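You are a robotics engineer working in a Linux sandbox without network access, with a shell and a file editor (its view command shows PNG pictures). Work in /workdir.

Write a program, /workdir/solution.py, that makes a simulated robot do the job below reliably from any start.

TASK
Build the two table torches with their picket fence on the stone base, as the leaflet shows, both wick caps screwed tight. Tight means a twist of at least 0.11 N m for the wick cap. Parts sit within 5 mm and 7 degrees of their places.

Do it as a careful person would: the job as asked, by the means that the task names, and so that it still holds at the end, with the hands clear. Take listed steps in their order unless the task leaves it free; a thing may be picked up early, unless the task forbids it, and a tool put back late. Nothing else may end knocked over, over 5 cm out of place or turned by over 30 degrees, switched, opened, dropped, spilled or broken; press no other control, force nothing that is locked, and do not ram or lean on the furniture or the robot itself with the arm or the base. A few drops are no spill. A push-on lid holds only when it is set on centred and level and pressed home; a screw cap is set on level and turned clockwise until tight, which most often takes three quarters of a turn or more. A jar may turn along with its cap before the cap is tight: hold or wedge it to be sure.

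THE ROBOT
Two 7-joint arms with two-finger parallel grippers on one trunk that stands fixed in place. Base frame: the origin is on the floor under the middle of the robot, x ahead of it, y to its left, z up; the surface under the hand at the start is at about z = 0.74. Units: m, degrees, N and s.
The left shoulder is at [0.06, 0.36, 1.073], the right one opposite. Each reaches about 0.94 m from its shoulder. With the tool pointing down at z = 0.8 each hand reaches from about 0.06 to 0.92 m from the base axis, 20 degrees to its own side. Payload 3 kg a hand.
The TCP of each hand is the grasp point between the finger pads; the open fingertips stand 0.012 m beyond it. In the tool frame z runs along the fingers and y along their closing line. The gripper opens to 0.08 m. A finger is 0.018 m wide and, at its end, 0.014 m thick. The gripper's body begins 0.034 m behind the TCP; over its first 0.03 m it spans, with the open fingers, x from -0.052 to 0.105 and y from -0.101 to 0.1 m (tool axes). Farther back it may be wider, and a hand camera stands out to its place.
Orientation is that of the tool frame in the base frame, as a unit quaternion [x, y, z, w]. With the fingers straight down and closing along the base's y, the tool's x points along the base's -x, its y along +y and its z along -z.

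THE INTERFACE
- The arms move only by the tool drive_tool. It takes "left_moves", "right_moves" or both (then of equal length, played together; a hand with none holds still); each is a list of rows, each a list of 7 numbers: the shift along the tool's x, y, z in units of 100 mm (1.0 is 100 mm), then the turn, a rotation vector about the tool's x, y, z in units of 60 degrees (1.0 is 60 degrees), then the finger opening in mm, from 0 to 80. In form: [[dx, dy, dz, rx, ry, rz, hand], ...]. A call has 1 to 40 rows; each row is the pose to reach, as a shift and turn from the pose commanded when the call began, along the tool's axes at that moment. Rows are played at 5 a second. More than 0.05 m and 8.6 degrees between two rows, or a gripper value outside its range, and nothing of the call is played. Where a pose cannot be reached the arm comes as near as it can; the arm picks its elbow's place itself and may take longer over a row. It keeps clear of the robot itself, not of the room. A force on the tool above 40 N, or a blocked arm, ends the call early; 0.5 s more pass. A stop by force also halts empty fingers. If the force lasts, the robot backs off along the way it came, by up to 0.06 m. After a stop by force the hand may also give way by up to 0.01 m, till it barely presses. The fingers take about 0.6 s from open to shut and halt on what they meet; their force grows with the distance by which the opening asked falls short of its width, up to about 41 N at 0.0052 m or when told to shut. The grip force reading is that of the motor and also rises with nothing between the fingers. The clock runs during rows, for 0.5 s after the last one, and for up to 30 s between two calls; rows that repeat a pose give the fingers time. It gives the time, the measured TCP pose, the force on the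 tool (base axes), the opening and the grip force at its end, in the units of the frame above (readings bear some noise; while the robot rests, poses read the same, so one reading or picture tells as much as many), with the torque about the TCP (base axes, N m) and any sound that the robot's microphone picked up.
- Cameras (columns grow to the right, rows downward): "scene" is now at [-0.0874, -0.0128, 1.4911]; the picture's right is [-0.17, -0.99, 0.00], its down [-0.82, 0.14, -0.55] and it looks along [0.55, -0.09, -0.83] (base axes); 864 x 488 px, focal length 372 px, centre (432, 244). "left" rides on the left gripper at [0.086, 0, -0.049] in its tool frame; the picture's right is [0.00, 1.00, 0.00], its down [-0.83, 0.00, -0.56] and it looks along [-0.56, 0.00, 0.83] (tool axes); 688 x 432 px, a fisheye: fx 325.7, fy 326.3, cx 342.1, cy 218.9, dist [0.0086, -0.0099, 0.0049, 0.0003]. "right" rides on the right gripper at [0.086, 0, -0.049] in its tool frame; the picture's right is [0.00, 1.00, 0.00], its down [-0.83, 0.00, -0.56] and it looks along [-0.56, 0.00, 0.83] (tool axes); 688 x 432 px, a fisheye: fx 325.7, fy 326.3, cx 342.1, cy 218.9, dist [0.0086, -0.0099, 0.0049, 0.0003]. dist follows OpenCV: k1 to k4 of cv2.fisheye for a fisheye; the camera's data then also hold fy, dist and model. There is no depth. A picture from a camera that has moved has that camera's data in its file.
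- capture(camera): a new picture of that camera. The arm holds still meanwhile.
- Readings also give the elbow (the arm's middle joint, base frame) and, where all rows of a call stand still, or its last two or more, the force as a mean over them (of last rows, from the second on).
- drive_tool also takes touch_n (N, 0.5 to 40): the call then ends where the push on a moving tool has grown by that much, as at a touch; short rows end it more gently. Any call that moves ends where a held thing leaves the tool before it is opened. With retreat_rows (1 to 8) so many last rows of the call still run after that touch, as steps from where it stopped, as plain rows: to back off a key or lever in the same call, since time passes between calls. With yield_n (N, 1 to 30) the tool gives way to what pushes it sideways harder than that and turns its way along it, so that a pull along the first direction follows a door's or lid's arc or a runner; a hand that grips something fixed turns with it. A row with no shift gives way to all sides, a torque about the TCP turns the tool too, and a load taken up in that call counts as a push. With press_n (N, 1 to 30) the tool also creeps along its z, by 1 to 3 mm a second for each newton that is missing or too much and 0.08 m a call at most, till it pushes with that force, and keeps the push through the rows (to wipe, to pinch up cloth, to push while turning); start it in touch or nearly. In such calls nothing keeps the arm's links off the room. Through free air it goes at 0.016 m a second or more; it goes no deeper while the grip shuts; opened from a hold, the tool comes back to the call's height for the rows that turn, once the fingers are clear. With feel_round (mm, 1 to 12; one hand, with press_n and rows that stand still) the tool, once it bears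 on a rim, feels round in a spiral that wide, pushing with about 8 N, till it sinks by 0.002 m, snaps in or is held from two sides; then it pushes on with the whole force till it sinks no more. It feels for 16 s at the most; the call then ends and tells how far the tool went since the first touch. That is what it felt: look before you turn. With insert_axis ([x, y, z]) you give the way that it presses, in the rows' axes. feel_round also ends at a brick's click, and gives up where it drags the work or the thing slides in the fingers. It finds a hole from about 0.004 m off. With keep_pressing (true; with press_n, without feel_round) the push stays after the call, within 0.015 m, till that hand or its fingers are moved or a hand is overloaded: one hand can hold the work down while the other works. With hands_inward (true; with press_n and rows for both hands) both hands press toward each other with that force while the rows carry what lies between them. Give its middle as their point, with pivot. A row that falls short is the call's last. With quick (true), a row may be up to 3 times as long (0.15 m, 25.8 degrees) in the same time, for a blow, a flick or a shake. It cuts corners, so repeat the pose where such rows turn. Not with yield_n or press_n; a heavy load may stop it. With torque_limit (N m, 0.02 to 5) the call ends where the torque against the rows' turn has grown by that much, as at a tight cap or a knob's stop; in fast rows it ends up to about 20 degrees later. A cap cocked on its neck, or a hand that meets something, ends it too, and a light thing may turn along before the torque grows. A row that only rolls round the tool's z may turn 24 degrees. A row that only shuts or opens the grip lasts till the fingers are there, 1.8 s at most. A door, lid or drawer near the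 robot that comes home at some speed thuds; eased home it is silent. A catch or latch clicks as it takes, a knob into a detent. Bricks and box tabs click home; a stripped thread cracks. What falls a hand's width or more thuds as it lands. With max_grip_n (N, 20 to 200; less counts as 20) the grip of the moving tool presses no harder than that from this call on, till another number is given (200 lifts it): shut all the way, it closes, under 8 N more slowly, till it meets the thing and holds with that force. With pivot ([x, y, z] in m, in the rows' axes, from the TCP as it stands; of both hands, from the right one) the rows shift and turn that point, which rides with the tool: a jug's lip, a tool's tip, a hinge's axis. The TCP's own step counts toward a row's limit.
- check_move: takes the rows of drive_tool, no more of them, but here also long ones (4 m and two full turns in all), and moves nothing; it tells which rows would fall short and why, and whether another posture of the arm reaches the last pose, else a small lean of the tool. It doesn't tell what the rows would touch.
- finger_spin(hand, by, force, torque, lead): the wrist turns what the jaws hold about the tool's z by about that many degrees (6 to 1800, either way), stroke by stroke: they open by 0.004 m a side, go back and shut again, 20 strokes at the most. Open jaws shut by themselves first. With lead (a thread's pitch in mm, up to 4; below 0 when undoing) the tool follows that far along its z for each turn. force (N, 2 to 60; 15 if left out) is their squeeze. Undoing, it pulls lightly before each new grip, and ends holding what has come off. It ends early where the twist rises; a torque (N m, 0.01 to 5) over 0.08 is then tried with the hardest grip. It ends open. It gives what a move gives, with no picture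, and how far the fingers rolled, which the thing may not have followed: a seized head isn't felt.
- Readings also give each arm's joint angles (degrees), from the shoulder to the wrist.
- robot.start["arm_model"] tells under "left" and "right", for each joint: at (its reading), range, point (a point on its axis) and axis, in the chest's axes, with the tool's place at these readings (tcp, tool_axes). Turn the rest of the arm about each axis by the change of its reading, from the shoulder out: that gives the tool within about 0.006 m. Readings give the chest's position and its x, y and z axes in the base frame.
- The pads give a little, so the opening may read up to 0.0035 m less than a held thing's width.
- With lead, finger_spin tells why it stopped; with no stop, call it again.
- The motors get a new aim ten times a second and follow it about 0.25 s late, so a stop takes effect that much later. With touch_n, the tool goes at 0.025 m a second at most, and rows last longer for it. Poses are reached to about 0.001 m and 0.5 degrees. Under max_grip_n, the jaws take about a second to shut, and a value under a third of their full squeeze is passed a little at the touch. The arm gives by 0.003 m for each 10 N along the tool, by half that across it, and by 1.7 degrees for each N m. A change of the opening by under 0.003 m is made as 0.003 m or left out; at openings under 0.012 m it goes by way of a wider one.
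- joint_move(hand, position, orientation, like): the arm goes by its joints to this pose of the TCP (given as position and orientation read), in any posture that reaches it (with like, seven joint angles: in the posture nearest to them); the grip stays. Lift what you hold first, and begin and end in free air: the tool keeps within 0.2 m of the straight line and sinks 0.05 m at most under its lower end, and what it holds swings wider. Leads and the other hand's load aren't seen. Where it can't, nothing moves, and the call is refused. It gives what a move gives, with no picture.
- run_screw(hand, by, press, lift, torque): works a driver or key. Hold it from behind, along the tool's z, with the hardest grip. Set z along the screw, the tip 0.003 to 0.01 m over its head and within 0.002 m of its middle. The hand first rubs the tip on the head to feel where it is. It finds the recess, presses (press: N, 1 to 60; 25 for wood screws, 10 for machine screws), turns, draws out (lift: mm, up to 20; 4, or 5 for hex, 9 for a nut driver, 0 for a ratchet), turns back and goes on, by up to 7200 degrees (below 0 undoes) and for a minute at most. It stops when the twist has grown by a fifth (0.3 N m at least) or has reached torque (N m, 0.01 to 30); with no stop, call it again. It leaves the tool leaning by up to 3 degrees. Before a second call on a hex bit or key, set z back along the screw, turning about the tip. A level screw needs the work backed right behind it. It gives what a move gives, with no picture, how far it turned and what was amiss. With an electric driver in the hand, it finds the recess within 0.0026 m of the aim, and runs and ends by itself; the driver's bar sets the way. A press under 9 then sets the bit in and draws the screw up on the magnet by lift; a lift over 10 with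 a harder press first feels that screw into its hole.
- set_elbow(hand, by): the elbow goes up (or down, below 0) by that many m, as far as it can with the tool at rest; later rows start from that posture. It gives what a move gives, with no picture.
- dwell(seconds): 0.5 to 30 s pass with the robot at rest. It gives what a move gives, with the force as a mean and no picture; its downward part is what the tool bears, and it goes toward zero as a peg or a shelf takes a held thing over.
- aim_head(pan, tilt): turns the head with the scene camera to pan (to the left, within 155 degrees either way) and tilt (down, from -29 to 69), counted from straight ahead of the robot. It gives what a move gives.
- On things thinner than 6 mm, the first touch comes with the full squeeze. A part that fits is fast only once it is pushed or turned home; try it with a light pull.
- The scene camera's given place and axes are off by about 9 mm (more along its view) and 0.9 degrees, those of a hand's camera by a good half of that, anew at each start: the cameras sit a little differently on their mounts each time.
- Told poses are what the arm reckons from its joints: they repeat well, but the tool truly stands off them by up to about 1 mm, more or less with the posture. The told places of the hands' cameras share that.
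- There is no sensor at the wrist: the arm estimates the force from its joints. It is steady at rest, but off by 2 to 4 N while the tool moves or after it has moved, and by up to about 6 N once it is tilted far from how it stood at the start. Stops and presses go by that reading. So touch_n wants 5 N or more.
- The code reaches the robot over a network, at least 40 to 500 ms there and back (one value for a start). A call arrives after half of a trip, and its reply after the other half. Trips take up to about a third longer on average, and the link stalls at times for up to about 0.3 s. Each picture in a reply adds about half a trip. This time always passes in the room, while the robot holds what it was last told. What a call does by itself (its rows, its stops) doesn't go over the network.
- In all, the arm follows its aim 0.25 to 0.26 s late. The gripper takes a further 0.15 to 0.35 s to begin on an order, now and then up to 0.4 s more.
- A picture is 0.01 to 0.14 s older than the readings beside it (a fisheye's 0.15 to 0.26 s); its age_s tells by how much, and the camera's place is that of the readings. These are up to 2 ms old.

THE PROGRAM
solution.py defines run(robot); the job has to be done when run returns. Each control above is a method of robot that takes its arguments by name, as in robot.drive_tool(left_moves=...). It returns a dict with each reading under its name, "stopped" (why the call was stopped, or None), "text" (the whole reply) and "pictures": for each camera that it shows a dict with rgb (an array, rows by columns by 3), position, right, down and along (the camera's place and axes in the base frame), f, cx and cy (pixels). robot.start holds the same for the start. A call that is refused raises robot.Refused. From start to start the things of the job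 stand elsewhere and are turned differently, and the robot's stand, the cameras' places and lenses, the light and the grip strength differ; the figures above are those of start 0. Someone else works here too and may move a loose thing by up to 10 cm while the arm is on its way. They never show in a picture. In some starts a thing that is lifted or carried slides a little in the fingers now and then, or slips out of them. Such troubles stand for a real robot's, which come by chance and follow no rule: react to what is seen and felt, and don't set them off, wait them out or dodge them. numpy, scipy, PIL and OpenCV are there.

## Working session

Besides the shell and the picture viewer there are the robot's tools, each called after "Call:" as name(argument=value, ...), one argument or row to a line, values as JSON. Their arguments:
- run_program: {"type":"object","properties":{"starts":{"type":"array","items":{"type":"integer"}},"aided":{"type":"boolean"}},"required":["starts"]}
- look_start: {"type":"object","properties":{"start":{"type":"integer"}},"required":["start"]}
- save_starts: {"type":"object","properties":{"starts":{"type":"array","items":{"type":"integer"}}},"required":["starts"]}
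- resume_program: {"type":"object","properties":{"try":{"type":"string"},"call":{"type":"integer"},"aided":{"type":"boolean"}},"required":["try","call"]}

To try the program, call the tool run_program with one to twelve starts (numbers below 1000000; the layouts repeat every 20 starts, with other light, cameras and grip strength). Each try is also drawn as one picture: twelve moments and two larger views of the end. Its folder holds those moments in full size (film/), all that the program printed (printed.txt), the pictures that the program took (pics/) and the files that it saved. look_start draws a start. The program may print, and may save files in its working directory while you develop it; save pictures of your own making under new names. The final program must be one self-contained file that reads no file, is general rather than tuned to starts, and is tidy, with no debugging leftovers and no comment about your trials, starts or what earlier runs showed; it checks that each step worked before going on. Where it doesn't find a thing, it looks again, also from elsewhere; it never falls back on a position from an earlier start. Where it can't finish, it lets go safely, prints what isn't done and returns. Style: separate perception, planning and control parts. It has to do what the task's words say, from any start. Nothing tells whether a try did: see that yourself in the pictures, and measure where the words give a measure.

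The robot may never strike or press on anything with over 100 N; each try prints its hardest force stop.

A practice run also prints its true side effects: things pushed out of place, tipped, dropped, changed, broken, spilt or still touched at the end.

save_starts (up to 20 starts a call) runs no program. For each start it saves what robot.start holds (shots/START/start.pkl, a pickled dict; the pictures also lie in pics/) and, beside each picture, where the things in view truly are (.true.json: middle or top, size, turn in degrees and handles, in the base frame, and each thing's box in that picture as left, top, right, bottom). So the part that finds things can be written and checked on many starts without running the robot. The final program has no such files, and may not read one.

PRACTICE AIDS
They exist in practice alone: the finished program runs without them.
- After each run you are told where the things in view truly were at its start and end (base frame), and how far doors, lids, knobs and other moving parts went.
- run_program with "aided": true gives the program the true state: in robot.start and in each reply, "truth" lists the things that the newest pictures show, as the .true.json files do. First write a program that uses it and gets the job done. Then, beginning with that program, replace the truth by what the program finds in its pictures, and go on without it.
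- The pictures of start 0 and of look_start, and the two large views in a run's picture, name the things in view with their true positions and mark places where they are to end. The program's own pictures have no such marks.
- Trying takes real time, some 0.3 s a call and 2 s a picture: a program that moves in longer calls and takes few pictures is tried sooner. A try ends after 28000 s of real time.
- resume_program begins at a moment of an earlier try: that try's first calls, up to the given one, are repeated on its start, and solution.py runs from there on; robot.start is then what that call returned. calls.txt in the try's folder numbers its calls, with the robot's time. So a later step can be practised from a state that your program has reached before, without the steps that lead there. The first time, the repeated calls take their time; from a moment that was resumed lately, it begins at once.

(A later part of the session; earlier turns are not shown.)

```bash
cd /workdir && cat src/60* src/65*
```

```text
# ======================================================================== planning

DOWN = np.diag([-1.0, 1.0, -1.0])
STEP, TURN = 0.047, 8.2
JOINT_MARGIN = 8


@dataclass(frozen=True, eq=False)
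class Stance:
    """A pose of the tool. The camera looks toward yaw, and pitch tips the fingers that way."""
    place: np.ndarray
    yaw: float = 0.0
    pitch: float = 0.0

    @cached_property
    def frame(self):
        frame = placed(self.place, self.yaw)
        frame[:3, :3] = frame[:3, :3] @ Rotation.from_euler("y", -self.pitch, degrees=True).as_matrix() @ DOWN
        return frame

    @staticmethod
    def of(frame, near):
        """The stance of a tool's frame, with its yaw counted to lie near the given one."""
        yaw = near + wrapped(np.degrees(np.arctan2(-frame[0, 1], frame[1, 1])) - near)
        ahead, _, up = placed((0, 0, 0), -yaw)[:3, :3] @ frame[:3, 2]
        return Stance(frame[:3, 3].copy(), yaw, np.degrees(np.arctan2(ahead, -up)))

    def at(self, height):
        return replace(self, place=np.r_[self.place[:2], height])

    def raised(self, rise):
        return self.at(self.place[2] + rise)


def glide(start, end, step=STEP, turn=TURN):
    """Frames on the straight way from one frame to another, without the first."""
    shift = end[:3, 3] - start[:3, 3]
    twist = Rotation.from_matrix(start[:3, :3].T @ end[:3, :3]).as_rotvec()
    count = int(np.ceil(max(length(shift) / step, np.degrees(length(twist)) / turn, 1e-6)))
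    shares = np.arange(1, count + 1)[:, None] / count
    frames = np.tile(start, (count, 1, 1))
    frames[:, :3, 3] += shares * shift
    frames[:, :3, :3] = start[:3, :3] @ Rotation.from_rotvec(shares * twist).as_matrix()
    return list(frames)


def route(stances, start=None):
    """Frames on the way through the stances, turning the way their yaws count."""
    frames = [stances[0].frame if start is None else start]
    for a, b in zip(stances, stances[1:]):
        legs = max(1, int(np.ceil(abs(b.yaw - a.yaw) / 90)))
        for share in np.arange(1, legs + 1) / legs:
            mix = [x + share * (y - x) for x, y in ((a.place, b.place), (a.yaw, b.yaw), (a.pitch, b.pitch))]
            frames += glide(frames[-1], Stance(*mix).frame)
    return frames[1:]


def hand_boxes(opening, fingers=True):
    """The hand as boxes in the tool's frame: pairs of a frame and half sizes."""
    spans = [((-0.033, 0.033), (-0.102, 0.102), (-0.130, -0.034)),
             ((-0.052, 0.000), (-0.018, 0.018), (-0.105, -0.034)),
             ((-0.046, 0.046), (-0.085, 0.085), (-0.160, -0.100)),
             ((0.000, 0.110), (-0.023, 0.023), (-0.115, -0.063))]
    for side in (-1, 1) if fingers else ():
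        inner = side * opening / 2
        spans += [((-0.009, 0.009), (inner, inner + side * 0.016), (-0.012, 0.0135)),
                  ((-0.011, 0.011), (inner, inner + side * 0.028), (-0.036, -0.012))]
    camera = nudge(np.array([0.0925, 0, -0.0585, 0, np.radians(-34), 0]))
    return [(placed(np.mean(span, axis=1)), np.ptp(span, axis=1) / 2) for span in spans] + [
        (camera, np.array([0.022, 0.022, 0.012]))]


class Kinematics:
    """One arm's joints, and how they follow the tool: by the least change at each step."""

    def __init__(self, start, hand):
        model = start["arm_model"][hand]
        chest, origin = np.array(start["chest axes"]).T, np.array(start["chest position"])
        self.rest, self.range = np.array(model["at"]), np.array(model["range"])
        self.points = np.array(model["point"]) @ chest.T + origin
        self.axes = np.array(model["axis"]) @ chest.T
        self.axes /= length(self.axes)[:, None]
        self.crosses = np.cross(np.eye(3), self.axes[:, None])
        self.tool = placed(chest @ model["tcp"] + origin)
        self.tool[:3, :3] = Rotation.from_matrix(chest @ np.array(model["tool_axes"]).T).as_matrix()

    def forward(self, joints):
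        """The tool's frame, and a point and the axis of each joint."""
        angles = np.radians(joints - self.rest)[:, None, None]
        turns = np.eye(3) + np.sin(angles) * self.crosses + (1 - np.cos(angles)) * self.crosses @ self.crosses
        links = np.tile(np.eye(4), (7, 1, 1))
        links[:, :3, :3] = turns
        links[:, :3, 3] = self.points - np.einsum("nij,nj->ni", turns, self.points)
        for i in range(1, 7):
            links[i] = links[i - 1] @ links[i]
        points = np.einsum("nij,nj->ni", links[:, :3, :3], self.points) + links[:, :3, 3]
        return links[6] @ self.tool, points, np.einsum("nij,nj->ni", links[:, :3, :3], self.axes)

    def follow(self, joints, frames):
        """The joints at each of the frames, or None where the arm would not get there."""
        postures, (low, high) = [], self.range.T
        for frame in frames:
            free = np.ones((7, 1))
            for _ in range(5):
                tool, points, axes = self.forward(joints)
                turn = frame[:3, :3] @ tool[:3, :3].T
                miss = np.r_[frame[:3, 3] - tool[:3, 3], (turn - turn.T)[[2, 0, 1], [1, 2, 0]] / 2]
                if length(miss) < 0.002:
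                    break
                rates = free * np.c_[np.cross(axes, tool[:3, 3] - points), axes]
                joints = joints + np.degrees(rates @ np.linalg.solve(rates.T @ rates + 1e-5 * np.eye(6), miss))
                if not low[6] <= joints[6] <= high[6]:
                    joints[6], free[6] = np.clip(joints[6], low[6], high[6]), 0
            if length(miss) >= 0.002 or self.room(joints)[:6].min() < JOINT_MARGIN or joints[3] < 45:
                return None
            postures.append(joints)
        return postures

    def room(self, joints):
        return np.minimum(joints - self.range[:, 0], self.range[:, 1] - joints)

    def reaches(self, frame):
        """A quick test that the pose is not too far from the shoulder."""
        along = frame[:3, 2]
        flange = frame[:3, 3] - 0.207 * along - self.points[0]
        return np.hypot(flange @ along, length(np.cross(flange, along)) - 0.088) < 0.71

    def body(self, joints):
        """The tool's frame, and the arm from the elbow to the flange as balls (x, y, z, radius)."""
        tool, points, axes = self.forward(joints)
        elbow, wrist = points[3], points[4]
        balls = [np.r_[elbow + share * (wrist - elbow), radius]
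                 for share, radius in ((0.3, 0.08), (0.55, 0.085), (0.8, 0.08), (1, 0.06))]
        for side in (-1, 1):
            balls += [np.r_[elbow + side * 0.06 * axes[3], 0.06], np.r_[wrist + side * 0.08 * axes[5], 0.05]]
        balls += [np.r_[apply(tool, (0, 0, -back)), 0.048] for back in (0.17, 0.21, 0.25)]
        return tool, np.array(balls)


class Obstacles:
    """What the robot keeps clear of: balls (x, y, z, radius), the table and the walls at its sides."""

    def __init__(self, balls, sides):
        self.balls, self.sides = balls, sides
        self.high = balls[balls[:, 2] + balls[:, 3] > TABLE + 0.12]

    def from_hand(self, frame, boxes):
        near = self.balls[length(self.balls[:, :3] - frame[:3, 3]) - self.balls[:, 3] < 0.21]
        gaps = [0.1]
        for box, half in boxes:
            box = frame @ box
            extent = np.abs(box[:3, :3]) @ half
            gaps += [box[1, 3] - extent[1] - self.sides[0], self.sides[1] - box[1, 3] - extent[1],
                     (box[2, 3] - extent[2] - TABLE) * (1 if half[0] > 0.02 else 5)]
            if len(near):
                outside = np.abs((near[:, :3] - box[:3, 3]) @ box[:3, :3]) - half
                gaps.append((length(np.maximum(outside, 0)) - near[:, 3]).min())
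        return min(gaps)

    def from_arm(self, balls):
        gaps = [(balls[:, 1] - balls[:, 3] - self.sides[0]).min(), (self.sides[1] - balls[:, 1] - balls[:, 3]).min()]
        if len(self.high):
            gaps.append((cdist(balls[:, :3], self.high[:, :3]) - balls[:, 3:] - self.high[:, 3]).min())
        return min(gaps)
SIDES = {"left": 1, "right": -1}
TRAVEL_Z = 1.055
HOVER = 0.085
HOLD_Z = TABLE + 0.225
SCREW_Z = TABLE + CAP.seat + 0.021
TIGHTEST_GAP = 0.003
HOLD_WAY = 0.07
# Bearings at which a level hand can take a canister, each with a posture of the arm near it.
FROM_SIDE, FROM_FRONT = (20, 10, -10, 135, 100, 85, -150), (60, 42, -30, 95, -143, 43, -185)
HOLDS = ((90, FROM_SIDE), (75, FROM_SIDE), (12, FROM_FRONT), (4, FROM_FRONT))
# Where the left hand looks from: x and y from the stone, z, yaw and pitch. The right hand mirrors it.
STATIONS = ((0, 0.35, 1.08, 0, -20), (-0.03, 0.35, 1.06, -70, 0), (-0.03, 0.10, 0.99, -80, 0),
            (-0.07, 0.04, 0.97, 0, 0), (-0.03, 0.04, 1.03, 55, 0))
MORE_STATIONS = ((-0.03, 0.30, 1.06, 35, 0), (-0.06, 0.20, 1.06, 0, 10), (0, 0.20, 1.08, -110, 0), (0, 0.12, 1.08, 0, -20))


def park_stance(hand, stone):
    return Stance(np.array([min(stone[0] + 0.02, 0.55), stone[1] + 0.35 * SIDES[hand], 1.08]))


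def survey_stances(hand, middle, stations, lowest):
    side = SIDES[hand]
    return [Stance(np.array([np.clip(middle[0] + x, 0.42, 0.66), middle[1] + side * y, max(z, lowest)]), side * yaw, pitch)
            for x, y, z, yaw, pitch in stations]


def gap_cost(gap):
    return np.inf if gap < TIGHTEST_GAP else 4 * max(0.0, 1 - gap / 0.025) ** 2


@dataclass
class Transfer:
    """How one hand takes a thing to its goal; the lists are the stances of the ways through the air."""
    hand: str
    grasp: Stance
    release: Stance
    to_grasp: list
    to_release: list
    to_park: list
    cost: float


@dataclass
class Screwing:
    """How one hand holds a canister, lying level, while the other turns its cap from above."""
    holder: str
    postures: list
    high: Stance
    ready: Stance
    turner: str
    grip: Stance


class Planner:
    """Chooses hands, grips and ways, by playing them through on the arms' kinematics."""

    def __init__(self, arms, world):
        self.world = world
        self.kinematics = {hand: arm.kinematics for hand, arm in arms.items()}
        self.park = {hand: arm.park for hand, arm in arms.items()}
        self.parked = {hand: arm.parked for hand, arm in arms.items()}

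    def obstacles(self, hand, things):
        other = opposite(hand)
        gripper = [np.r_[self.park[other].place + (0, y, 0.07), 0.05] for y in (-0.06, 0, 0.06)]
        balls = [self.world.room, self.kinematics[other].body(self.parked[other])[1], gripper]
        return Obstacles(np.concatenate(balls + [thing.balls() for thing in things]), self.world.sides)

    def play(self, hand, joints, stances, obstacles, boxes):
        """The cost of going through the stances, and the joints at their end."""
        postures = self.kinematics[hand].follow(joints, route(stances))
        return (np.inf, None) if postures is None else (self.cost(hand, postures, obstacles, boxes), postures[-1])

    def cost(self, hand, postures, obstacles, boxes):
        kinematics, gap = self.kinematics[hand], np.inf
        for joints in postures:
            tool, balls = kinematics.body(joints)
            gap = min(gap, obstacles.from_arm(balls), obstacles.from_hand(tool, boxes))
        return gap_cost(gap) + max(0.0, 1 - kinematics.room(np.array(postures))[:, 6].min() / JOINT_MARGIN)

    def fly(self, hand, joints, start, ends, obstacles, boxes):
        """The better way from a stance to those in ends: straight, or round by the robot's side."""
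        nearest = min(start.place[0], ends[0].place[0], self.world.stone.place[0] - 0.05)
        detour = [replace(stance, place=np.r_[nearest, stance.place[1:]]) for stance in (start, ends[0])]
        best = (np.inf, None, None)
        for extra, via in ((0.0, []), (0.2, detour)):
            if best[0] > extra:
                cost, reached = self.play(hand, joints, [start, *via, *ends], obstacles, boxes)
                best = min(best, (cost + extra, reached, [*via, ends[0]]), key=lambda way: way[0])
        return best

    def stances(self, hand, kind, frame, pitch, obstacles, boxes):
        """The stances in which the hand can have the thing at this frame, each with its cost."""
        yaws = range(-225, 226, 15) if kind.round else yaw_of(frame) + np.arange(-450, 451, 180)
        for yaw in yaws:
            stance = Stance(apply(frame, kind.grip), yaw, pitch)
            if -120 < -SIDES[hand] * yaw < 230 and self.kinematics[hand].reaches(stance.at(TRAVEL_Z).frame):
                cost = gap_cost(min(obstacles.from_hand(stance.raised(rise).frame, boxes) for rise in (0, 0.04)))
                if cost < np.inf:
                    yield cost + abs(yaw) / 400, stance

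    def transfer(self, thing, goal, others):
        """The best way to take the thing to the goal frame past the other things, or None."""
        kind = thing.kind
        open_hand, body = hand_boxes(kind.opening + 0.004), hand_boxes(0, fingers=False)
        obstacles = {hand: self.obstacles(hand, others) for hand in SIDES}
        options = []
        for hand, pitch in product(SIDES, (0, 12, -12, 24, -24)):
            basic = abs(pitch) / 20 + length(thing.place - self.park[hand].place)
            grasps = list(self.stances(hand, kind, thing.frame, pitch, obstacles[hand], open_hand))
            releases = list(self.stances(hand, kind, goal, pitch, obstacles[hand], body)) if grasps else []
            for (first, grasp), (second, release) in product(grasps, releases):
                turn = release.yaw - grasp.yaw
                if kind.round or abs(wrapped(turn - yaw_of(goal) + yaw_of(thing.frame))) < 1:
                    rest = basic + abs(turn) / 800
                    options.append((first + second + rest, rest, hand, grasp, release))
        best, approaches, failures = None, {}, Counter()
        for least, rest, hand, grasp, release in sorted(options, key=lambda option: option[0]):
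            if best and least >= best.cost - 0.1:
                break
            if grasp not in approaches:
                approaches[grasp] = self.fly(hand, self.parked[hand], self.park[hand],
                                             self.dip(grasp), obstacles[hand], open_hand)
            first, joints, to_grasp = approaches[grasp]
            cost = rest + first + (abs(grasp.yaw) + abs(release.yaw)) / 400
            if cost >= (best.cost if best else np.inf) or failures[release] > 1:
                continue
            second, joints, to_release = self.fly(hand, joints, to_grasp[-1], self.dip(release), obstacles[hand], body)
            if second < np.inf:
                third, _, to_park = self.fly(hand, joints, to_release[-1], [self.park[hand]], obstacles[hand], open_hand)
                cost += second + third
            failures[release] += 1
            if second < np.inf and cost < (best.cost if best else np.inf):
                best = Transfer(hand, grasp, release, to_grasp, to_release, to_park, cost)
        return best

    def aside(self, thing, others):
        """A free spot on the table and the way to take the thing there, or None."""
        table = self.world.table[::23]
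        table = table[np.abs(table - self.world.middle)[:, 1] < 0.42]
        gaps = np.minimum(self.world.apart(table, others), KDTree(self.world.room[:, :2]).query(table)[0])
        merit = np.minimum(gaps, 0.09) + 0.3 * np.minimum(self.world.apart(table, [self.world.stone]), 0.14)
        merit -= 0.1 * length(table - thing.place[:2]) + (length(table - thing.place[:2]) < 0.05)
        for _ in range(4):
            spot = table[merit.argmax()]
            goal = placed([*spot, TABLE], yaw_of(thing.frame))
            if self.world.apart(Thing(thing.kind, goal).balls(), others).min() > 0.015:
                plan = self.transfer(thing, goal, others)
                if plan:
                    return goal, plan
            merit[length(table - spot) < 0.06] = -np.inf
        return None

    @staticmethod
    def dip(stance):
        above = stance.at(TRAVEL_Z)
        return [above, stance.raised(0.03), stance, above]

    def screwing(self, place, others):
        """The best way to hold the canister at this place and turn its cap, or None."""
        best, least, body = None, np.inf, hand_boxes(0, fingers=False)
        for holder, (bearing, like) in product(SIDES, HOLDS):
            turner, yaw = opposite(holder), -SIDES[holder] * bearing
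            kinematics, obstacles = self.kinematics[holder], self.obstacles(holder, others)
            hold = Stance(np.r_[place[:2], HOLD_Z], yaw, 90)
            ready = replace(hold, place=hold.place - HOLD_WAY * hold.frame[:3, 2])
            high = ready.raised(0.16)
            postures = kinematics.follow(np.array(like, float), glide(kinematics.forward(like)[0], high.frame))
            if postures is None:
                continue
            swing = np.linspace(self.parked[holder], postures[-1], 25)
            grip = Stance(np.r_[place[:2], SCREW_Z], yaw - SIDES[turner] * 120)
            strokes = [replace(grip, yaw=grip.yaw + turn) for turn in (-45, 45)]
            cost = (abs(bearing - 90) / 30 + self.cost(holder, swing, obstacles, body)
                    + self.play(holder, swing[-1], [high, ready, hold], obstacles, body)[0]
                    + self.play(turner, self.parked[turner], [self.park[turner], grip.raised(0.045), grip, *strokes],
                                self.obstacles(turner, others), body)[0])
            if cost < least:
                best, least = Screwing(holder, list(swing[::8]), high, ready, turner, grip), cost
        return best


def opposite(hand):
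    return "left" if hand == "right" else "right"
```

```bash
cd /workdir && cat src/70* src/80* && cat dev/trace.py
```

```text
# ======================================================================== control

TOUCH = 6
FULL_GRIP = 200
PARKED_LIKE = np.array([-25.0, -15, 25, 135, 5, 60, 0])


class Arm:
    """Moves one arm, and takes pictures with its camera."""

    def __init__(self, robot, hand):
        self.robot, self.hand, self.reading = robot, hand, robot.start
        self.kinematics = Kinematics(robot.start, hand)
        self.opening, self.mount = self.width, None
        self.park, self.parked = None, None

    @property
    def frame(self):
        frame = placed(self.reading[f"{self.hand}_position"])
        frame[:3, :3] = Rotation.from_quat(self.reading[f"{self.hand}_orientation"]).as_matrix()
        return frame

    @property
    def joints(self):
        return np.array(self.reading[f"{self.hand}_joint angles"])

    @property
    def width(self):
        return self.reading[f"{self.hand}_width"]

    @property
    def stance(self):
        joints = self.joints
        return Stance.of(self.frame, SIDES[self.hand] * (joints[6] - joints[0] - joints[2]))

    def call(self, control, **arguments):
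        """Gives an order to the robot; tells why it was stopped, or None."""
        try:
            self.reading = getattr(self.robot, control)(**arguments)
        except self.robot.Refused as refusal:
            raise Trouble(f"the robot refused {control}: {refusal}") from refusal
        return self.reading["stopped"]

    def row(self, frame):
        step = np.linalg.inv(self.frame) @ frame
        turn = Rotation.from_matrix(step[:3, :3]).as_rotvec(degrees=True)
        return [*(10 * step[:3, 3]).tolist(), *(turn / 60).tolist(), min(80.0, 1000 * self.opening)]

    def drive(self, frames, **options):
        """Takes the tool through the frames and lets it settle; tells why it was stopped, or None."""
        frames = [*frames, frames[-1], frames[-1]]
        while frames:
            frames[:1], rows = glide(self.frame, frames[0]), []
            while frames and len(rows) < 40 and (not rows or length(rows[-1][3:6]) < 2.5):
                last = frames.pop(0)
                rows.append(self.row(last))
            stopped = self.call("drive_tool", **{f"{self.hand}_moves": rows}, **options)
            if stopped:
                return stopped
            if len(glide(self.frame, last, 0.008, 4)) > 1:
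                raise Trouble(f"the {self.hand} arm fell short")
        return None

    def move(self, frames, **options):
        stopped = self.drive(frames, **options)
        if stopped:
            raise Trouble(stopped)

    def fly(self, *stances):
        self.move(route([self.stance, *stances], self.frame))

    def slide(self, frame, step=0.015):
        self.move(glide(self.frame, frame, step, 4))

    def lift(self, rise, step=0.015):
        self.slide(placed(rise * UP) @ self.frame, step)

    def feel(self, *legs):
        """Goes gently along legs, each a frame and a step; tells whether it ended at a touch."""
        frames = [self.frame]
        for frame, step in legs:
            frames += glide(frames[-1], frame, step, 1)
        stopped = self.drive(frames[1:], touch_n=TOUCH)
        if stopped and "as much as was asked" not in stopped:
            raise Trouble(stopped)
        return bool(stopped)

    def set_fingers(self, opening, force=FULL_GRIP):
        self.opening = opening
        self.move([self.frame], max_grip_n=force)

    def holds(self, kind):
        return self.opening == 0 and abs(self.width - kind.width) < 0.003

    def swing(self, postures):
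        """Goes through the postures by the joints."""
        for joints in postures:
            frame = self.kinematics.forward(joints)[0]
            stopped = self.call("joint_move", hand=self.hand, position=frame[:3, 3].tolist(), like=joints.tolist(),
                                orientation=Rotation.from_matrix(frame[:3, :3]).as_quat().tolist())
            if stopped:
                raise Trouble(stopped)

    def set_park(self, stance):
        self.park = stance
        way = glide(self.kinematics.forward(PARKED_LIKE)[0], stance.frame)
        self.parked = self.kinematics.follow(PARKED_LIKE, way)[-1]

    def go_park(self, *via):
        """Goes out of the way, into a posture that keeps the elbow off the wall."""
        self.fly(*via, self.park)
        if np.abs(self.joints - self.parked).max() > 7:
            self.swing([self.parked])

    def look(self):
        picture = self.robot.capture(camera=self.hand)["pictures"][self.hand]
        fingers = [self.frame @ placed((0, 0, 0), yaw) @ placed((0, self.width / 2, 0)) for yaw in (0, 180)]
        view = View(picture, self.frame, [(FINGER_SHAPE, finger) for finger in fingers])
        if self.mount is not None:
            view.correct(self.mount)
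        return view

    def screw(self, angle):
        """Turns a cap down with the fingers; tells whether the twist rose as at a tight cap."""
        self.call("finger_spin", hand=self.hand, by=angle, force=20, torque=0.15, lead=2.5)
        self.opening = self.width
        return "twist at the wrist rose" in self.reading["text"]


def look_ahead(robot, head=None):
    """A view of the scene camera, with the head first turned to a pan and tilt if they are given."""
    if head:
        robot.aim_head(pan=head[0], tilt=head[1])
    return View(robot.capture(camera="scene")["pictures"]["scene"])


# ======================================================================== the job

ATTEMPTS = 3
# Where a part is aimed, from the place that the pictures give, when it keeps catching on the rim.
AIMS = ((0, 0), (0, 0), (0.0015, 0), (-0.0015, 0), (0, 0.0015), (0, -0.0015))


@dataclass
class Load:
    """A thing in a hand: its frame from the tool, the frame where it stood, and the plan for it."""
    arm: Arm
    thing: Thing
    grip: np.ndarray
    origin: np.ndarray
    plan: Transfer

    @property
    def foot(self):
        """The height of its lowest point over the table."""
        return apply(self.arm.frame @ self.grip, self.thing.shape.corners)[:, 2].min() - TABLE

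    def tool(self, frame, height):
        """The tool's frame that has the thing upright over a frame, with its foot at a height over the table."""
        yaw = yaw_of(self.arm.frame @ self.grip if self.thing.kind.round else frame)
        return placed([*frame[:2, 3], TABLE + height], yaw) @ np.linalg.inv(self.grip)


class Job:
    def __init__(self, robot):
        self.robot, self.world = robot, World()
        self.arms = {hand: Arm(robot, hand) for hand in SIDES}
        self.scenes = [View(robot.start["pictures"]["scene"])]
        self.planner, self.load = None, None

    def steps(self):
        """The leaflet's steps in their order, each a name and an action."""
        steps = []
        for kind in PARTS:
            for torch, y in TORCHES.items() if kind.round else [("picket", 0)]:
                steps.append((f"fit the {torch} {kind.name}", partial(self.fit, kind, y)))
                if kind is CAP:
                    steps.append((f"tighten the {torch} cap", partial(self.tighten, y)))
        return steps

    def work(self):
        """Does the steps, each again after trouble, and gives the names of those that are not done."""
        steps, failures, surveyed = self.steps(), 0, False
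        while steps and failures < ATTEMPTS:
            try:
                if not surveyed:
                    self.survey()
                    self.make_room()
                    surveyed = True
                steps[0][1]()
                steps, failures = steps[1:], 0
            except Trouble as trouble:
                print(f"Trying to {steps[0][0]}: {trouble}.")
                failures, surveyed = failures + 1, False
                self.clear_hands()
        return [name for name, _ in steps]

    # ---------------------------------------------------------------- looking round

    def get_ready(self):
        """Finds the stone with the head's camera and parks the hands on both sides of it."""
        world = self.world
        for head in ((0, 55), (20, 50), (-20, 50), (0, 40), None):
            if world.spot_stone(self.scenes[-1:]):
                break
            if head is None:
                raise Trouble("the stone is not to be seen")
            self.scenes.append(look_ahead(self.robot, head))
        world.measure(world.stone, self.scenes[-1:], (0.008, 0.008, 0, 0, 0, 5))
        world.middle = world.stone.place[:2].copy()
        for hand, arm in self.arms.items():
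            arm.set_park(park_stance(hand, world.middle))
        self.planner = Planner(self.arms, world)
        for arm in self.arms.values():
            arm.go_park()
        self.scenes.append(look_ahead(self.robot))

    def tour(self, arm, stations):
        views = []
        for stance in survey_stances(arm.hand, self.world.middle, stations, TRAVEL_Z if self.world.built else 0):
            arm.fly(stance)
            views.append(arm.look())
        arm.go_park()
        return views

    def survey(self):
        """Looks over the whole table with both hands, and from more sides if a part is not found."""
        world = self.world
        if self.planner is None:
            self.get_ready()
        world.loose = []
        tours = {arm: self.tour(arm, STATIONS) for arm in self.arms.values()}
        views = sum(tours.values(), [])
        for arm in tours:
            if arm.mount is None and world.spot_stone(views):
                arm.mount = world.calibrate(tours[arm])
        if not world.find_stone(views):
            raise Trouble("the stone is not to be seen")
        world.find_parts(views)
        if any(map(world.missing, PARTS)):
            more = [view for arm in tours for view in self.tour(arm, MORE_STATIONS)]
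            views += more
            world.find_parts(views)
        world.map_room(views, self.scenes)

    def make_room(self):
        """Sets aside the parts that the hands would not get at once the torches stand next to them."""
        world = self.world
        for thing in [thing for thing in world.loose if thing.kind in (BASKET, CANISTER, CAP)]:
            if world.apart(thing.place[None], [world.stone])[0] > 0.12:
                continue
            earlier = list(PARTS)[:list(PARTS).index(thing.kind)]
            torches = [Thing(kind, world.seat(kind, y)) for kind in earlier
                       for y in (TORCHES.values() if kind.round else [0])]
            then = torches + [other for other in world.others(thing) if other.kind not in earlier]
            y = np.copysign(HOLE_Y, thing.place[1] - world.stone.place[1])
            plan = self.planner.transfer(thing, world.seat(thing.kind, y), then)
            if plan is None or plan.cost > 3:
                self.set_aside(thing)

    # ---------------------------------------------------------------- moving parts

    def fit(self, kind, y):
        """Takes a part of this kind and puts it on its seat at y along the stone."""
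        world = self.world
        if (kind, y) in world.built:
            return
        things = [thing for thing in world.loose if thing.kind is kind]
        if not things:
            raise Trouble(f"no {kind.name} is to be seen")
        plans = [(self.planner.transfer(thing, world.seat(kind, y), world.others(thing)), thing) for thing in things]
        plans = [(plan, thing) for plan, thing in plans if plan]
        if not plans:
            nearest = sorted(world.loose, key=lambda other: length(other.place - things[0].place))
            any(self.set_aside(other) for other in nearest[:3] if other.kind is not CANE)
            raise Trouble(f"there is no clear way for the {kind.name}")
        plan, thing = min(plans, key=lambda pair: pair[0].cost)
        self.pick(thing, plan)
        self.insert(y)
        world.built[kind, y] = self.let_go()
        self.check_seat(self.arms[plan.hand], thing, y)
        self.arms[plan.hand].go_park(self.arms[plan.hand].stance.at(TRAVEL_Z), *plan.to_park[:-1])

    def pick(self, thing, plan):
        """Takes the thing and carries it to over its goal."""
        arm, kind, grasp = self.arms[plan.hand], thing.kind, plan.grasp
        arm.opening = kind.opening
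        arm.fly(*plan.to_grasp, grasp.at(max(grasp.place[2] + HOVER, TABLE + 0.12)))
        for step in (0.005, 0.002):
            if not self.world.measure(thing, [arm.look()], STANDING_SLACK):
                raise Trouble(f"the {kind.name} is no longer where it was")
            turn = 0 if kind.round else wrapped(2 * (yaw_of(thing.frame) + 90 - grasp.yaw)) / 2
            grasp = replace(grasp, place=apply(thing.frame, kind.grip), yaw=grasp.yaw + turn)
            if arm.feel((grasp.at(arm.frame[2, 3]).frame, step), (grasp.frame, step)):
                raise Trouble(f"the hand met something on its way to the {kind.name}")
        arm.set_fingers(0)
        if not arm.holds(kind):
            raise Trouble(f"the fingers did not close on the {kind.name}")
        grip = np.linalg.inv(arm.frame) @ thing.frame
        grip[1, 3] -= apply(grip, kind.grip)[1]
        self.world.loose.remove(thing)
        self.load = Load(arm, thing, grip, thing.frame, plan)
        arm.lift(0.035, 0.007)
        arm.fly(arm.stance.at(TRAVEL_Z), *plan.to_release)

    def sight(self, y):
        """Looks at the held part and its seat from two places; gives the frame where it goes in."""
        world, load = self.world, self.load
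        arm, kind = load.arm, load.thing.kind
        for _ in range(2):
            above = load.tool(world.mouth(kind, y), kind.entry + 0.025)
            aside = 0.04 * above[:3, 1] * np.sign(above[:3, 1] @ (arm.park.place - above[:3, 3]))
            views = []
            for frame in (placed(aside) @ above, above):
                arm.slide(frame, 0.025)
                views.append(arm.look())
            if not arm.holds(kind):
                raise Trouble(f"the {kind.name} is no longer in the fingers")
            load.grip = measure_grip(kind.shape, load.grip, views)
            for view in views:
                view.hiders.append((kind.shape, view.tool @ load.grip))
            before = world.stone.place.copy()
            if not world.find_stone(views):
                raise Trouble("the stone is no longer where it was")
            if length(world.stone.place - before) < 0.01:
                break
            arm.fly(arm.stance.at(TRAVEL_Z))
        if not all(world.measure(bearer, views, BUILT_SLACK) for bearer in world.bearers(kind, y)):
            raise Trouble(f"the seat for the {kind.name} is not seen clearly")
        return world.mouth(kind, y)

    def insert(self, y):
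        """Lowers the held part until it rests on its seat."""
        load = self.load
        arm, kind = load.arm, load.thing.kind
        for aim in AIMS:
            mouth = placed([*aim, 0]) @ self.sight(y)
            arm.slide(load.tool(mouth, kind.entry + 0.006))
            inside, near = max(kind.entry - 0.006, kind.seat), min(kind.entry - 0.006, kind.seat + 0.006)
            arm.feel((load.tool(mouth, inside), 0.0015), (load.tool(mouth, max(near, kind.seat)), 0.005),
                     (load.tool(mouth, kind.seat - 0.004), 0.0015))
            if load.foot < kind.seat + min(0.006, (kind.entry - kind.seat) / 2):
                return
            arm.lift(kind.entry + 0.025 - load.foot, 0.006)
        raise Trouble(f"the {kind.name} does not go onto its seat")

    def let_go(self):
        """Opens the fingers and lifts them off the thing."""
        load, self.load = self.load, None
        load.thing.frame = load.arm.frame @ load.grip
        load.arm.set_fingers(load.thing.kind.opening)
        load.arm.lift(0.045, 0.008)
        return load.thing

    def check_seat(self, arm, thing, y):
        """Looks whether a part sits in its place."""
        seat = self.world.seat(thing.kind, y)
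        thing.frame = placed([*thing.place[:2], seat[2, 3]], yaw_of(thing.frame))
        if not self.world.measure(thing, [arm.look()], PLACED_SLACK):
            raise Trouble(f"the {thing.kind.name} is not seen on its seat")

    def set_down(self, frame):
        """Stands the held thing at a frame on the table."""
        load = self.load
        load.grip = measure_grip(load.thing.shape, load.grip, [load.arm.look()])
        height = frame[2, 3] - TABLE
        load.arm.slide(load.tool(frame, max(load.foot, height + 0.04)))
        load.arm.slide(load.tool(frame, height + 0.04), 0.03)
        load.arm.feel((load.tool(frame, height + 0.008), 0.005), (load.tool(frame, height - 0.004), 0.0015))
        self.let_go().frame = frame
        self.world.loose.append(load.thing)

    def set_aside(self, thing):
        """Moves a thing to a free spot; tells whether there was a way."""
        found = self.planner.aside(thing, self.world.others(thing))
        if found:
            goal, plan = found
            self.pick(thing, plan)
            self.set_down(goal)
            arm = self.arms[plan.hand]
            arm.go_park(arm.stance.at(TRAVEL_Z), *plan.to_park[:-1])
        return bool(found)

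    def clear_hands(self):
        """Puts back what is held, and parks the hands."""
        load = self.load
        if load and load.arm.holds(load.thing.kind):
            load.arm.fly(load.arm.stance.at(TRAVEL_Z), *load.plan.to_release[-2::-1], load.plan.to_grasp[-1])
            self.set_down(load.origin)
        self.load = None
        for arm in self.arms.values():
            if arm.park and length(arm.frame[:3, 3] - arm.park.place) > 0.01:
                arm.set_fingers(max(arm.opening, arm.width + 0.02 * (arm.opening == 0)))
                arm.go_park(arm.stance.at(max(TRAVEL_Z, arm.frame[2, 3])))

    # ---------------------------------------------------------------- screwing

    def tighten(self, y):
        """Holds a canister with one hand and screws its cap tight with the other."""
        world = self.world
        canister, cap = world.built[CANISTER, y], world.built[CAP, y]
        plan = self.planner.screwing(canister.place, world.others())
        if plan is None:
            raise Trouble("there is no clear way to hold the canister")
        holder, turner = self.arms[plan.holder], self.arms[plan.turner]
        holder.set_fingers(0.058)
        holder.swing(plan.postures[1:])
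        try:
            holder.slide(plan.ready.frame, 0.03)
            self.hold(holder, canister, plan.ready)
            self.turn(turner, cap, plan.grip)
        finally:
            turner.go_park(turner.stance.at(max(TRAVEL_Z, turner.frame[2, 3])))
            holder.set_fingers(0.058)
            holder.slide(plan.ready.frame, 0.01)
            holder.slide(plan.high.frame, 0.03)
            holder.swing(plan.postures[-2::-1])

    def hold(self, arm, canister, ready):
        if not self.world.measure(canister, [arm.look()], BUILT_SLACK):
            raise Trouble("the canister is not seen clearly")
        axis = apply(canister.frame, (HOLD_Z - canister.place[2]) * UP)
        if arm.feel((replace(ready, place=axis - 0.003 * ready.frame[:3, 2]).frame, 0.005)):
            raise Trouble("the hand met something on its way to the canister")
        arm.set_fingers(0)
        if not arm.holds(CANISTER):
            raise Trouble("the fingers did not close on the canister")

    def turn(self, arm, cap, grip):
        arm.opening = CAP.opening
        arm.fly(grip.raised(0.045))
        if not self.world.measure(cap, [arm.look()], BUILT_SLACK):
            raise Trouble("the cap is not seen clearly")
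        grip = replace(grip, place=apply(cap.frame, CAP.grip))
        if arm.feel((grip.raised(0.04).frame, 0.005), (grip.frame, 0.005)):
            raise Trouble("the hand met something on its way to the cap")
        if not any(arm.screw(720) for _ in range(4)):
            raise Trouble("the cap does not get tight")
        arm.set_fingers(0, force=22)
        arm.move(glide(arm.frame, arm.frame @ placed((0, 0, 0), 12), turn=3))
        arm.set_fingers(CAP.opening)
        arm.lift(0.045, 0.008)
        cap.frame[2, 3] = TABLE + (CAP.seat + CAP_TIGHT) / 2
        if not self.world.measure(cap, [arm.look()], PLACED_SLACK) or cap.place[2] > TABLE + CAP_TIGHT + 0.003:
            raise Trouble("the cap is not screwed down")


def run(robot):
    undone = Job(robot).work()
    print("Not done: " + ", ".join(undone) + "." if undone else "Both torches are built and their caps are tight.")


# ---- development trace
import time as _time, traceback as _tb, json as _json
np.set_printoptions(precision=1, suppress=True, linewidth=200)
_LOG = open('log.txt', 'w'); _S = dict(clock=0, truth=[], n=0)
def log(*a): _print('[%d %.0f]' % (_S['n'], _S['clock']), *a, file=_LOG, flush=True)
_print = print
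def print(*a): log('PRINT', *a); _print(*a)
class _Spy:
    def __init__(s, r): s.r = r; s.start = r.start; s.Refused = r.Refused
    def __getattr__(s, name):
        def f(**k):
            _S['n'] += 1
            try: r = getattr(s.r, name)(**k)
            except s.r.Refused as e: log('REFUSED', name, e); raise
            _S['clock'] = r.get('clock', _S['clock'])
            if r.get('truth'): _S['truth'] = r['truth']['things'] if isinstance(r['truth'], dict) else r['truth']
            if name == 'capture': log('  capture', k['camera'])
            return r
        return f
_call = Arm.call
def _c(s, control, **k):
    out = _call(s, control, **k); r = s.reading; h = s.hand; st = s.stance
    extra = [l.split('; the comm')[0] for l in r['text'].split('\n') if not l.startswith(('left_', 'right_', 'left j', 'right j', 'chest', 'head', 'clock', 'pictures', 'hardest', 'stops so', 'truth'))]
    log('  %s %s%s p=%s yaw %.1f pit %.1f w=%.1f F=%s j=%s' % (h[0], control[:5], ' T' * ('touch_n' in k), st.place * 1000, st.yaw, st.pitch, s.width * 1000, r[h + '_wrist_force'], s.joints.round().astype(int).tolist()), *extra)
    return out
Arm.call = _c
def _err(shape, frame):
    name = [k.name for k in (STONE, *PARTS) if k.shape is shape][0]
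    c = apply(frame, (-0.002 * (name == 'fence'), 0, shape.height / 2))
    T = [t for t in _S['truth'] if t['name'].split()[-1] == name]
    if not T: return ''
    t = min(T, key=lambda t: length(np.array(t['centre']) - c))
    return 'ERR %s tilt %s' % ((c - t['centre']) * 1000, t.get('tilt'))
_fit = fit_outline
def fit_outline(shape, frame, views, slack, hiders=(), in_hand=False, **k):
    f = _fit(shape, frame, views, slack, hiders, in_hand, **k)
    name = [q.name for q in (STONE, *PARTS) if q.shape is shape][0]
    W = views[-1].tool @ f.frame if in_hand else f.frame
    d = f.frame @ np.linalg.inv(frame) if in_hand else np.linalg.inv(frame) @ f.frame
    log('    fit', name, 'HELD' * in_hand, 'n%d sup %.2f at' % (len(views), f.support), W[:3, 3] * 1000, 'lean %.1f yaw %.1f' % (lean_of(W), yaw_of(W)), 'by', d[:3, 3] * 1000, Rotation.from_matrix(d[:3, :3]).as_rotvec(degrees=True), _err(shape, W), *([f.mount[:3] * 1000, np.degrees(f.mount[3:]).round(2).tolist()] if k else []))
    _FITS.append(dict(n=_S['n'], name=name, frame=W.tolist(), held=bool(in_hand), views=len(views), support=float(f.support), mount=f.mount.tolist()))
    return f
_FITS = []
def _wrap(cls, name, tell):
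    g = getattr(cls, name)
    def f(s, *a, **k):
        t = _time.process_time(); out = g(s, *a, **k); log('#', name, tell(s, out, *a), 'cpu %.1f' % (_time.process_time() - t)); return out
    setattr(cls, name, f)
_wrap(Planner, 'transfer', lambda s, p, th, *a: (th.kind.name, (th.place - s.world.stone.place)[:2] * 100, p and '%s pitch %d yaw %d %d cost %.2f via %d%d%d' % (p.hand, p.grasp.pitch, p.grasp.yaw, p.release.yaw, p.cost, len(p.to_grasp) > 1, len(p.to_release) > 1, len(p.to_park) > 1)))
_wrap(Planner, 'screwing', lambda s, p, *a: p and (p.holder, p.ready.yaw, p.grip.yaw))
_wrap(World, 'find_parts', lambda s, o, *a: [(t.kind.name, ((t.place - s.stone.place)[:2] * 100).round().tolist()) for t in s.loose])
_wrap(World, 'map_room', lambda s, o, *a: (len(s.room), (np.array(s.sides) - s.middle[1]) * 1000, np.save('room%d.npy' % _S['n'], s.room.astype(np.float32))))
_wrap(Job, 'insert', lambda s, o, *a: (s.load.thing.kind.name, 'foot-seat %.1f' % (1000 * (s.load.foot - s.load.thing.kind.seat))))
_run = run
def run(robot):
    try: _run(_Spy(robot))
    except Exception: log(_tb.format_exc()); raise
    finally: _json.dump(_FITS, open('fits.json', 'w')); log('END cpu %.0f' % _time.process_time())
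```

```bash
cd /workdir; cat dev/lg.sh; cat dev/show.py; ls runs
```

```text
#!/bin/bash
# lg.sh run [pattern]
grep -E "${2:-PRINT|REFUSED|Traceback|Error|# insert|END|leant}" /workdir/runs/$1/log.txt | sed 's/stopped in row \([0-9]*\) ([a-z]* hand):/stop\1/; s/the force on the tool changed by as much as was asked/touch/; s/  */ /g' | cut -c1-${3:-170}
# show.py run n n n ... : pictures of call n with the fits made after them
from lib import *
def mounts(run):
    F=json.load(open(run+'/fits.json')); M=[f['mount'] for f in F if any(f['mount'])]; return dict(left=np.array(M[0]),right=np.array(M[1])),F
def getview(run,n,M):
    C=[int(l.split('[')[1].split()[0]) for l in open(run+'/log.txt') if '  capture' in l]; p=sorted((q for q in glob.glob(f'{run}/pics/*.png') if '/000_' not in q),key=lambda q:int(q.split('/')[-1].split('_')[0]))[C.index(n)]; v=vload(p); h=p[:-4].split('_')[-1]
    if h in M: v.correct(M[h])
    return v
if __name__=='__main__':
    run=glob.glob('/workdir/runs/'+sys.argv[1])[0]; M,F=mounts(run); ims=[]; full='full' in sys.argv; only=[a for a in sys.argv[2:] if a in SH]
    for n in [int(a) for a in sys.argv[2:] if a.isdigit()]:
        v=getview(run,n,M); m=min(f['n'] for f in F if f['n']>=n)
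        it=[(SH[f['name']],np.array(f['frame'])) for f in F if f['n']==m and (not only or f['name'] in only) and not (f['held'] and m!=n)]
        im=draw(v,it,1) if full else draw(v,it,2,(500,600)); cv2.putText(im,str(n),(5,20),0,.7,(255,255,255),2); ims.append(im)
    sheet(ims,'/workdir/view/a.png',cols=2 if full else 3)
002_start18
003_start0
004_start0
005_start3
006_start3
007_start3
008_start10
009_start10
010_start10
011_start10
012_start10
013_start0
013_start11
013_start17
013_start18
013_start4
013_start5
013_start7
013_start9
014_start10
015_start10
016_start10
016_start18
016_start3
```

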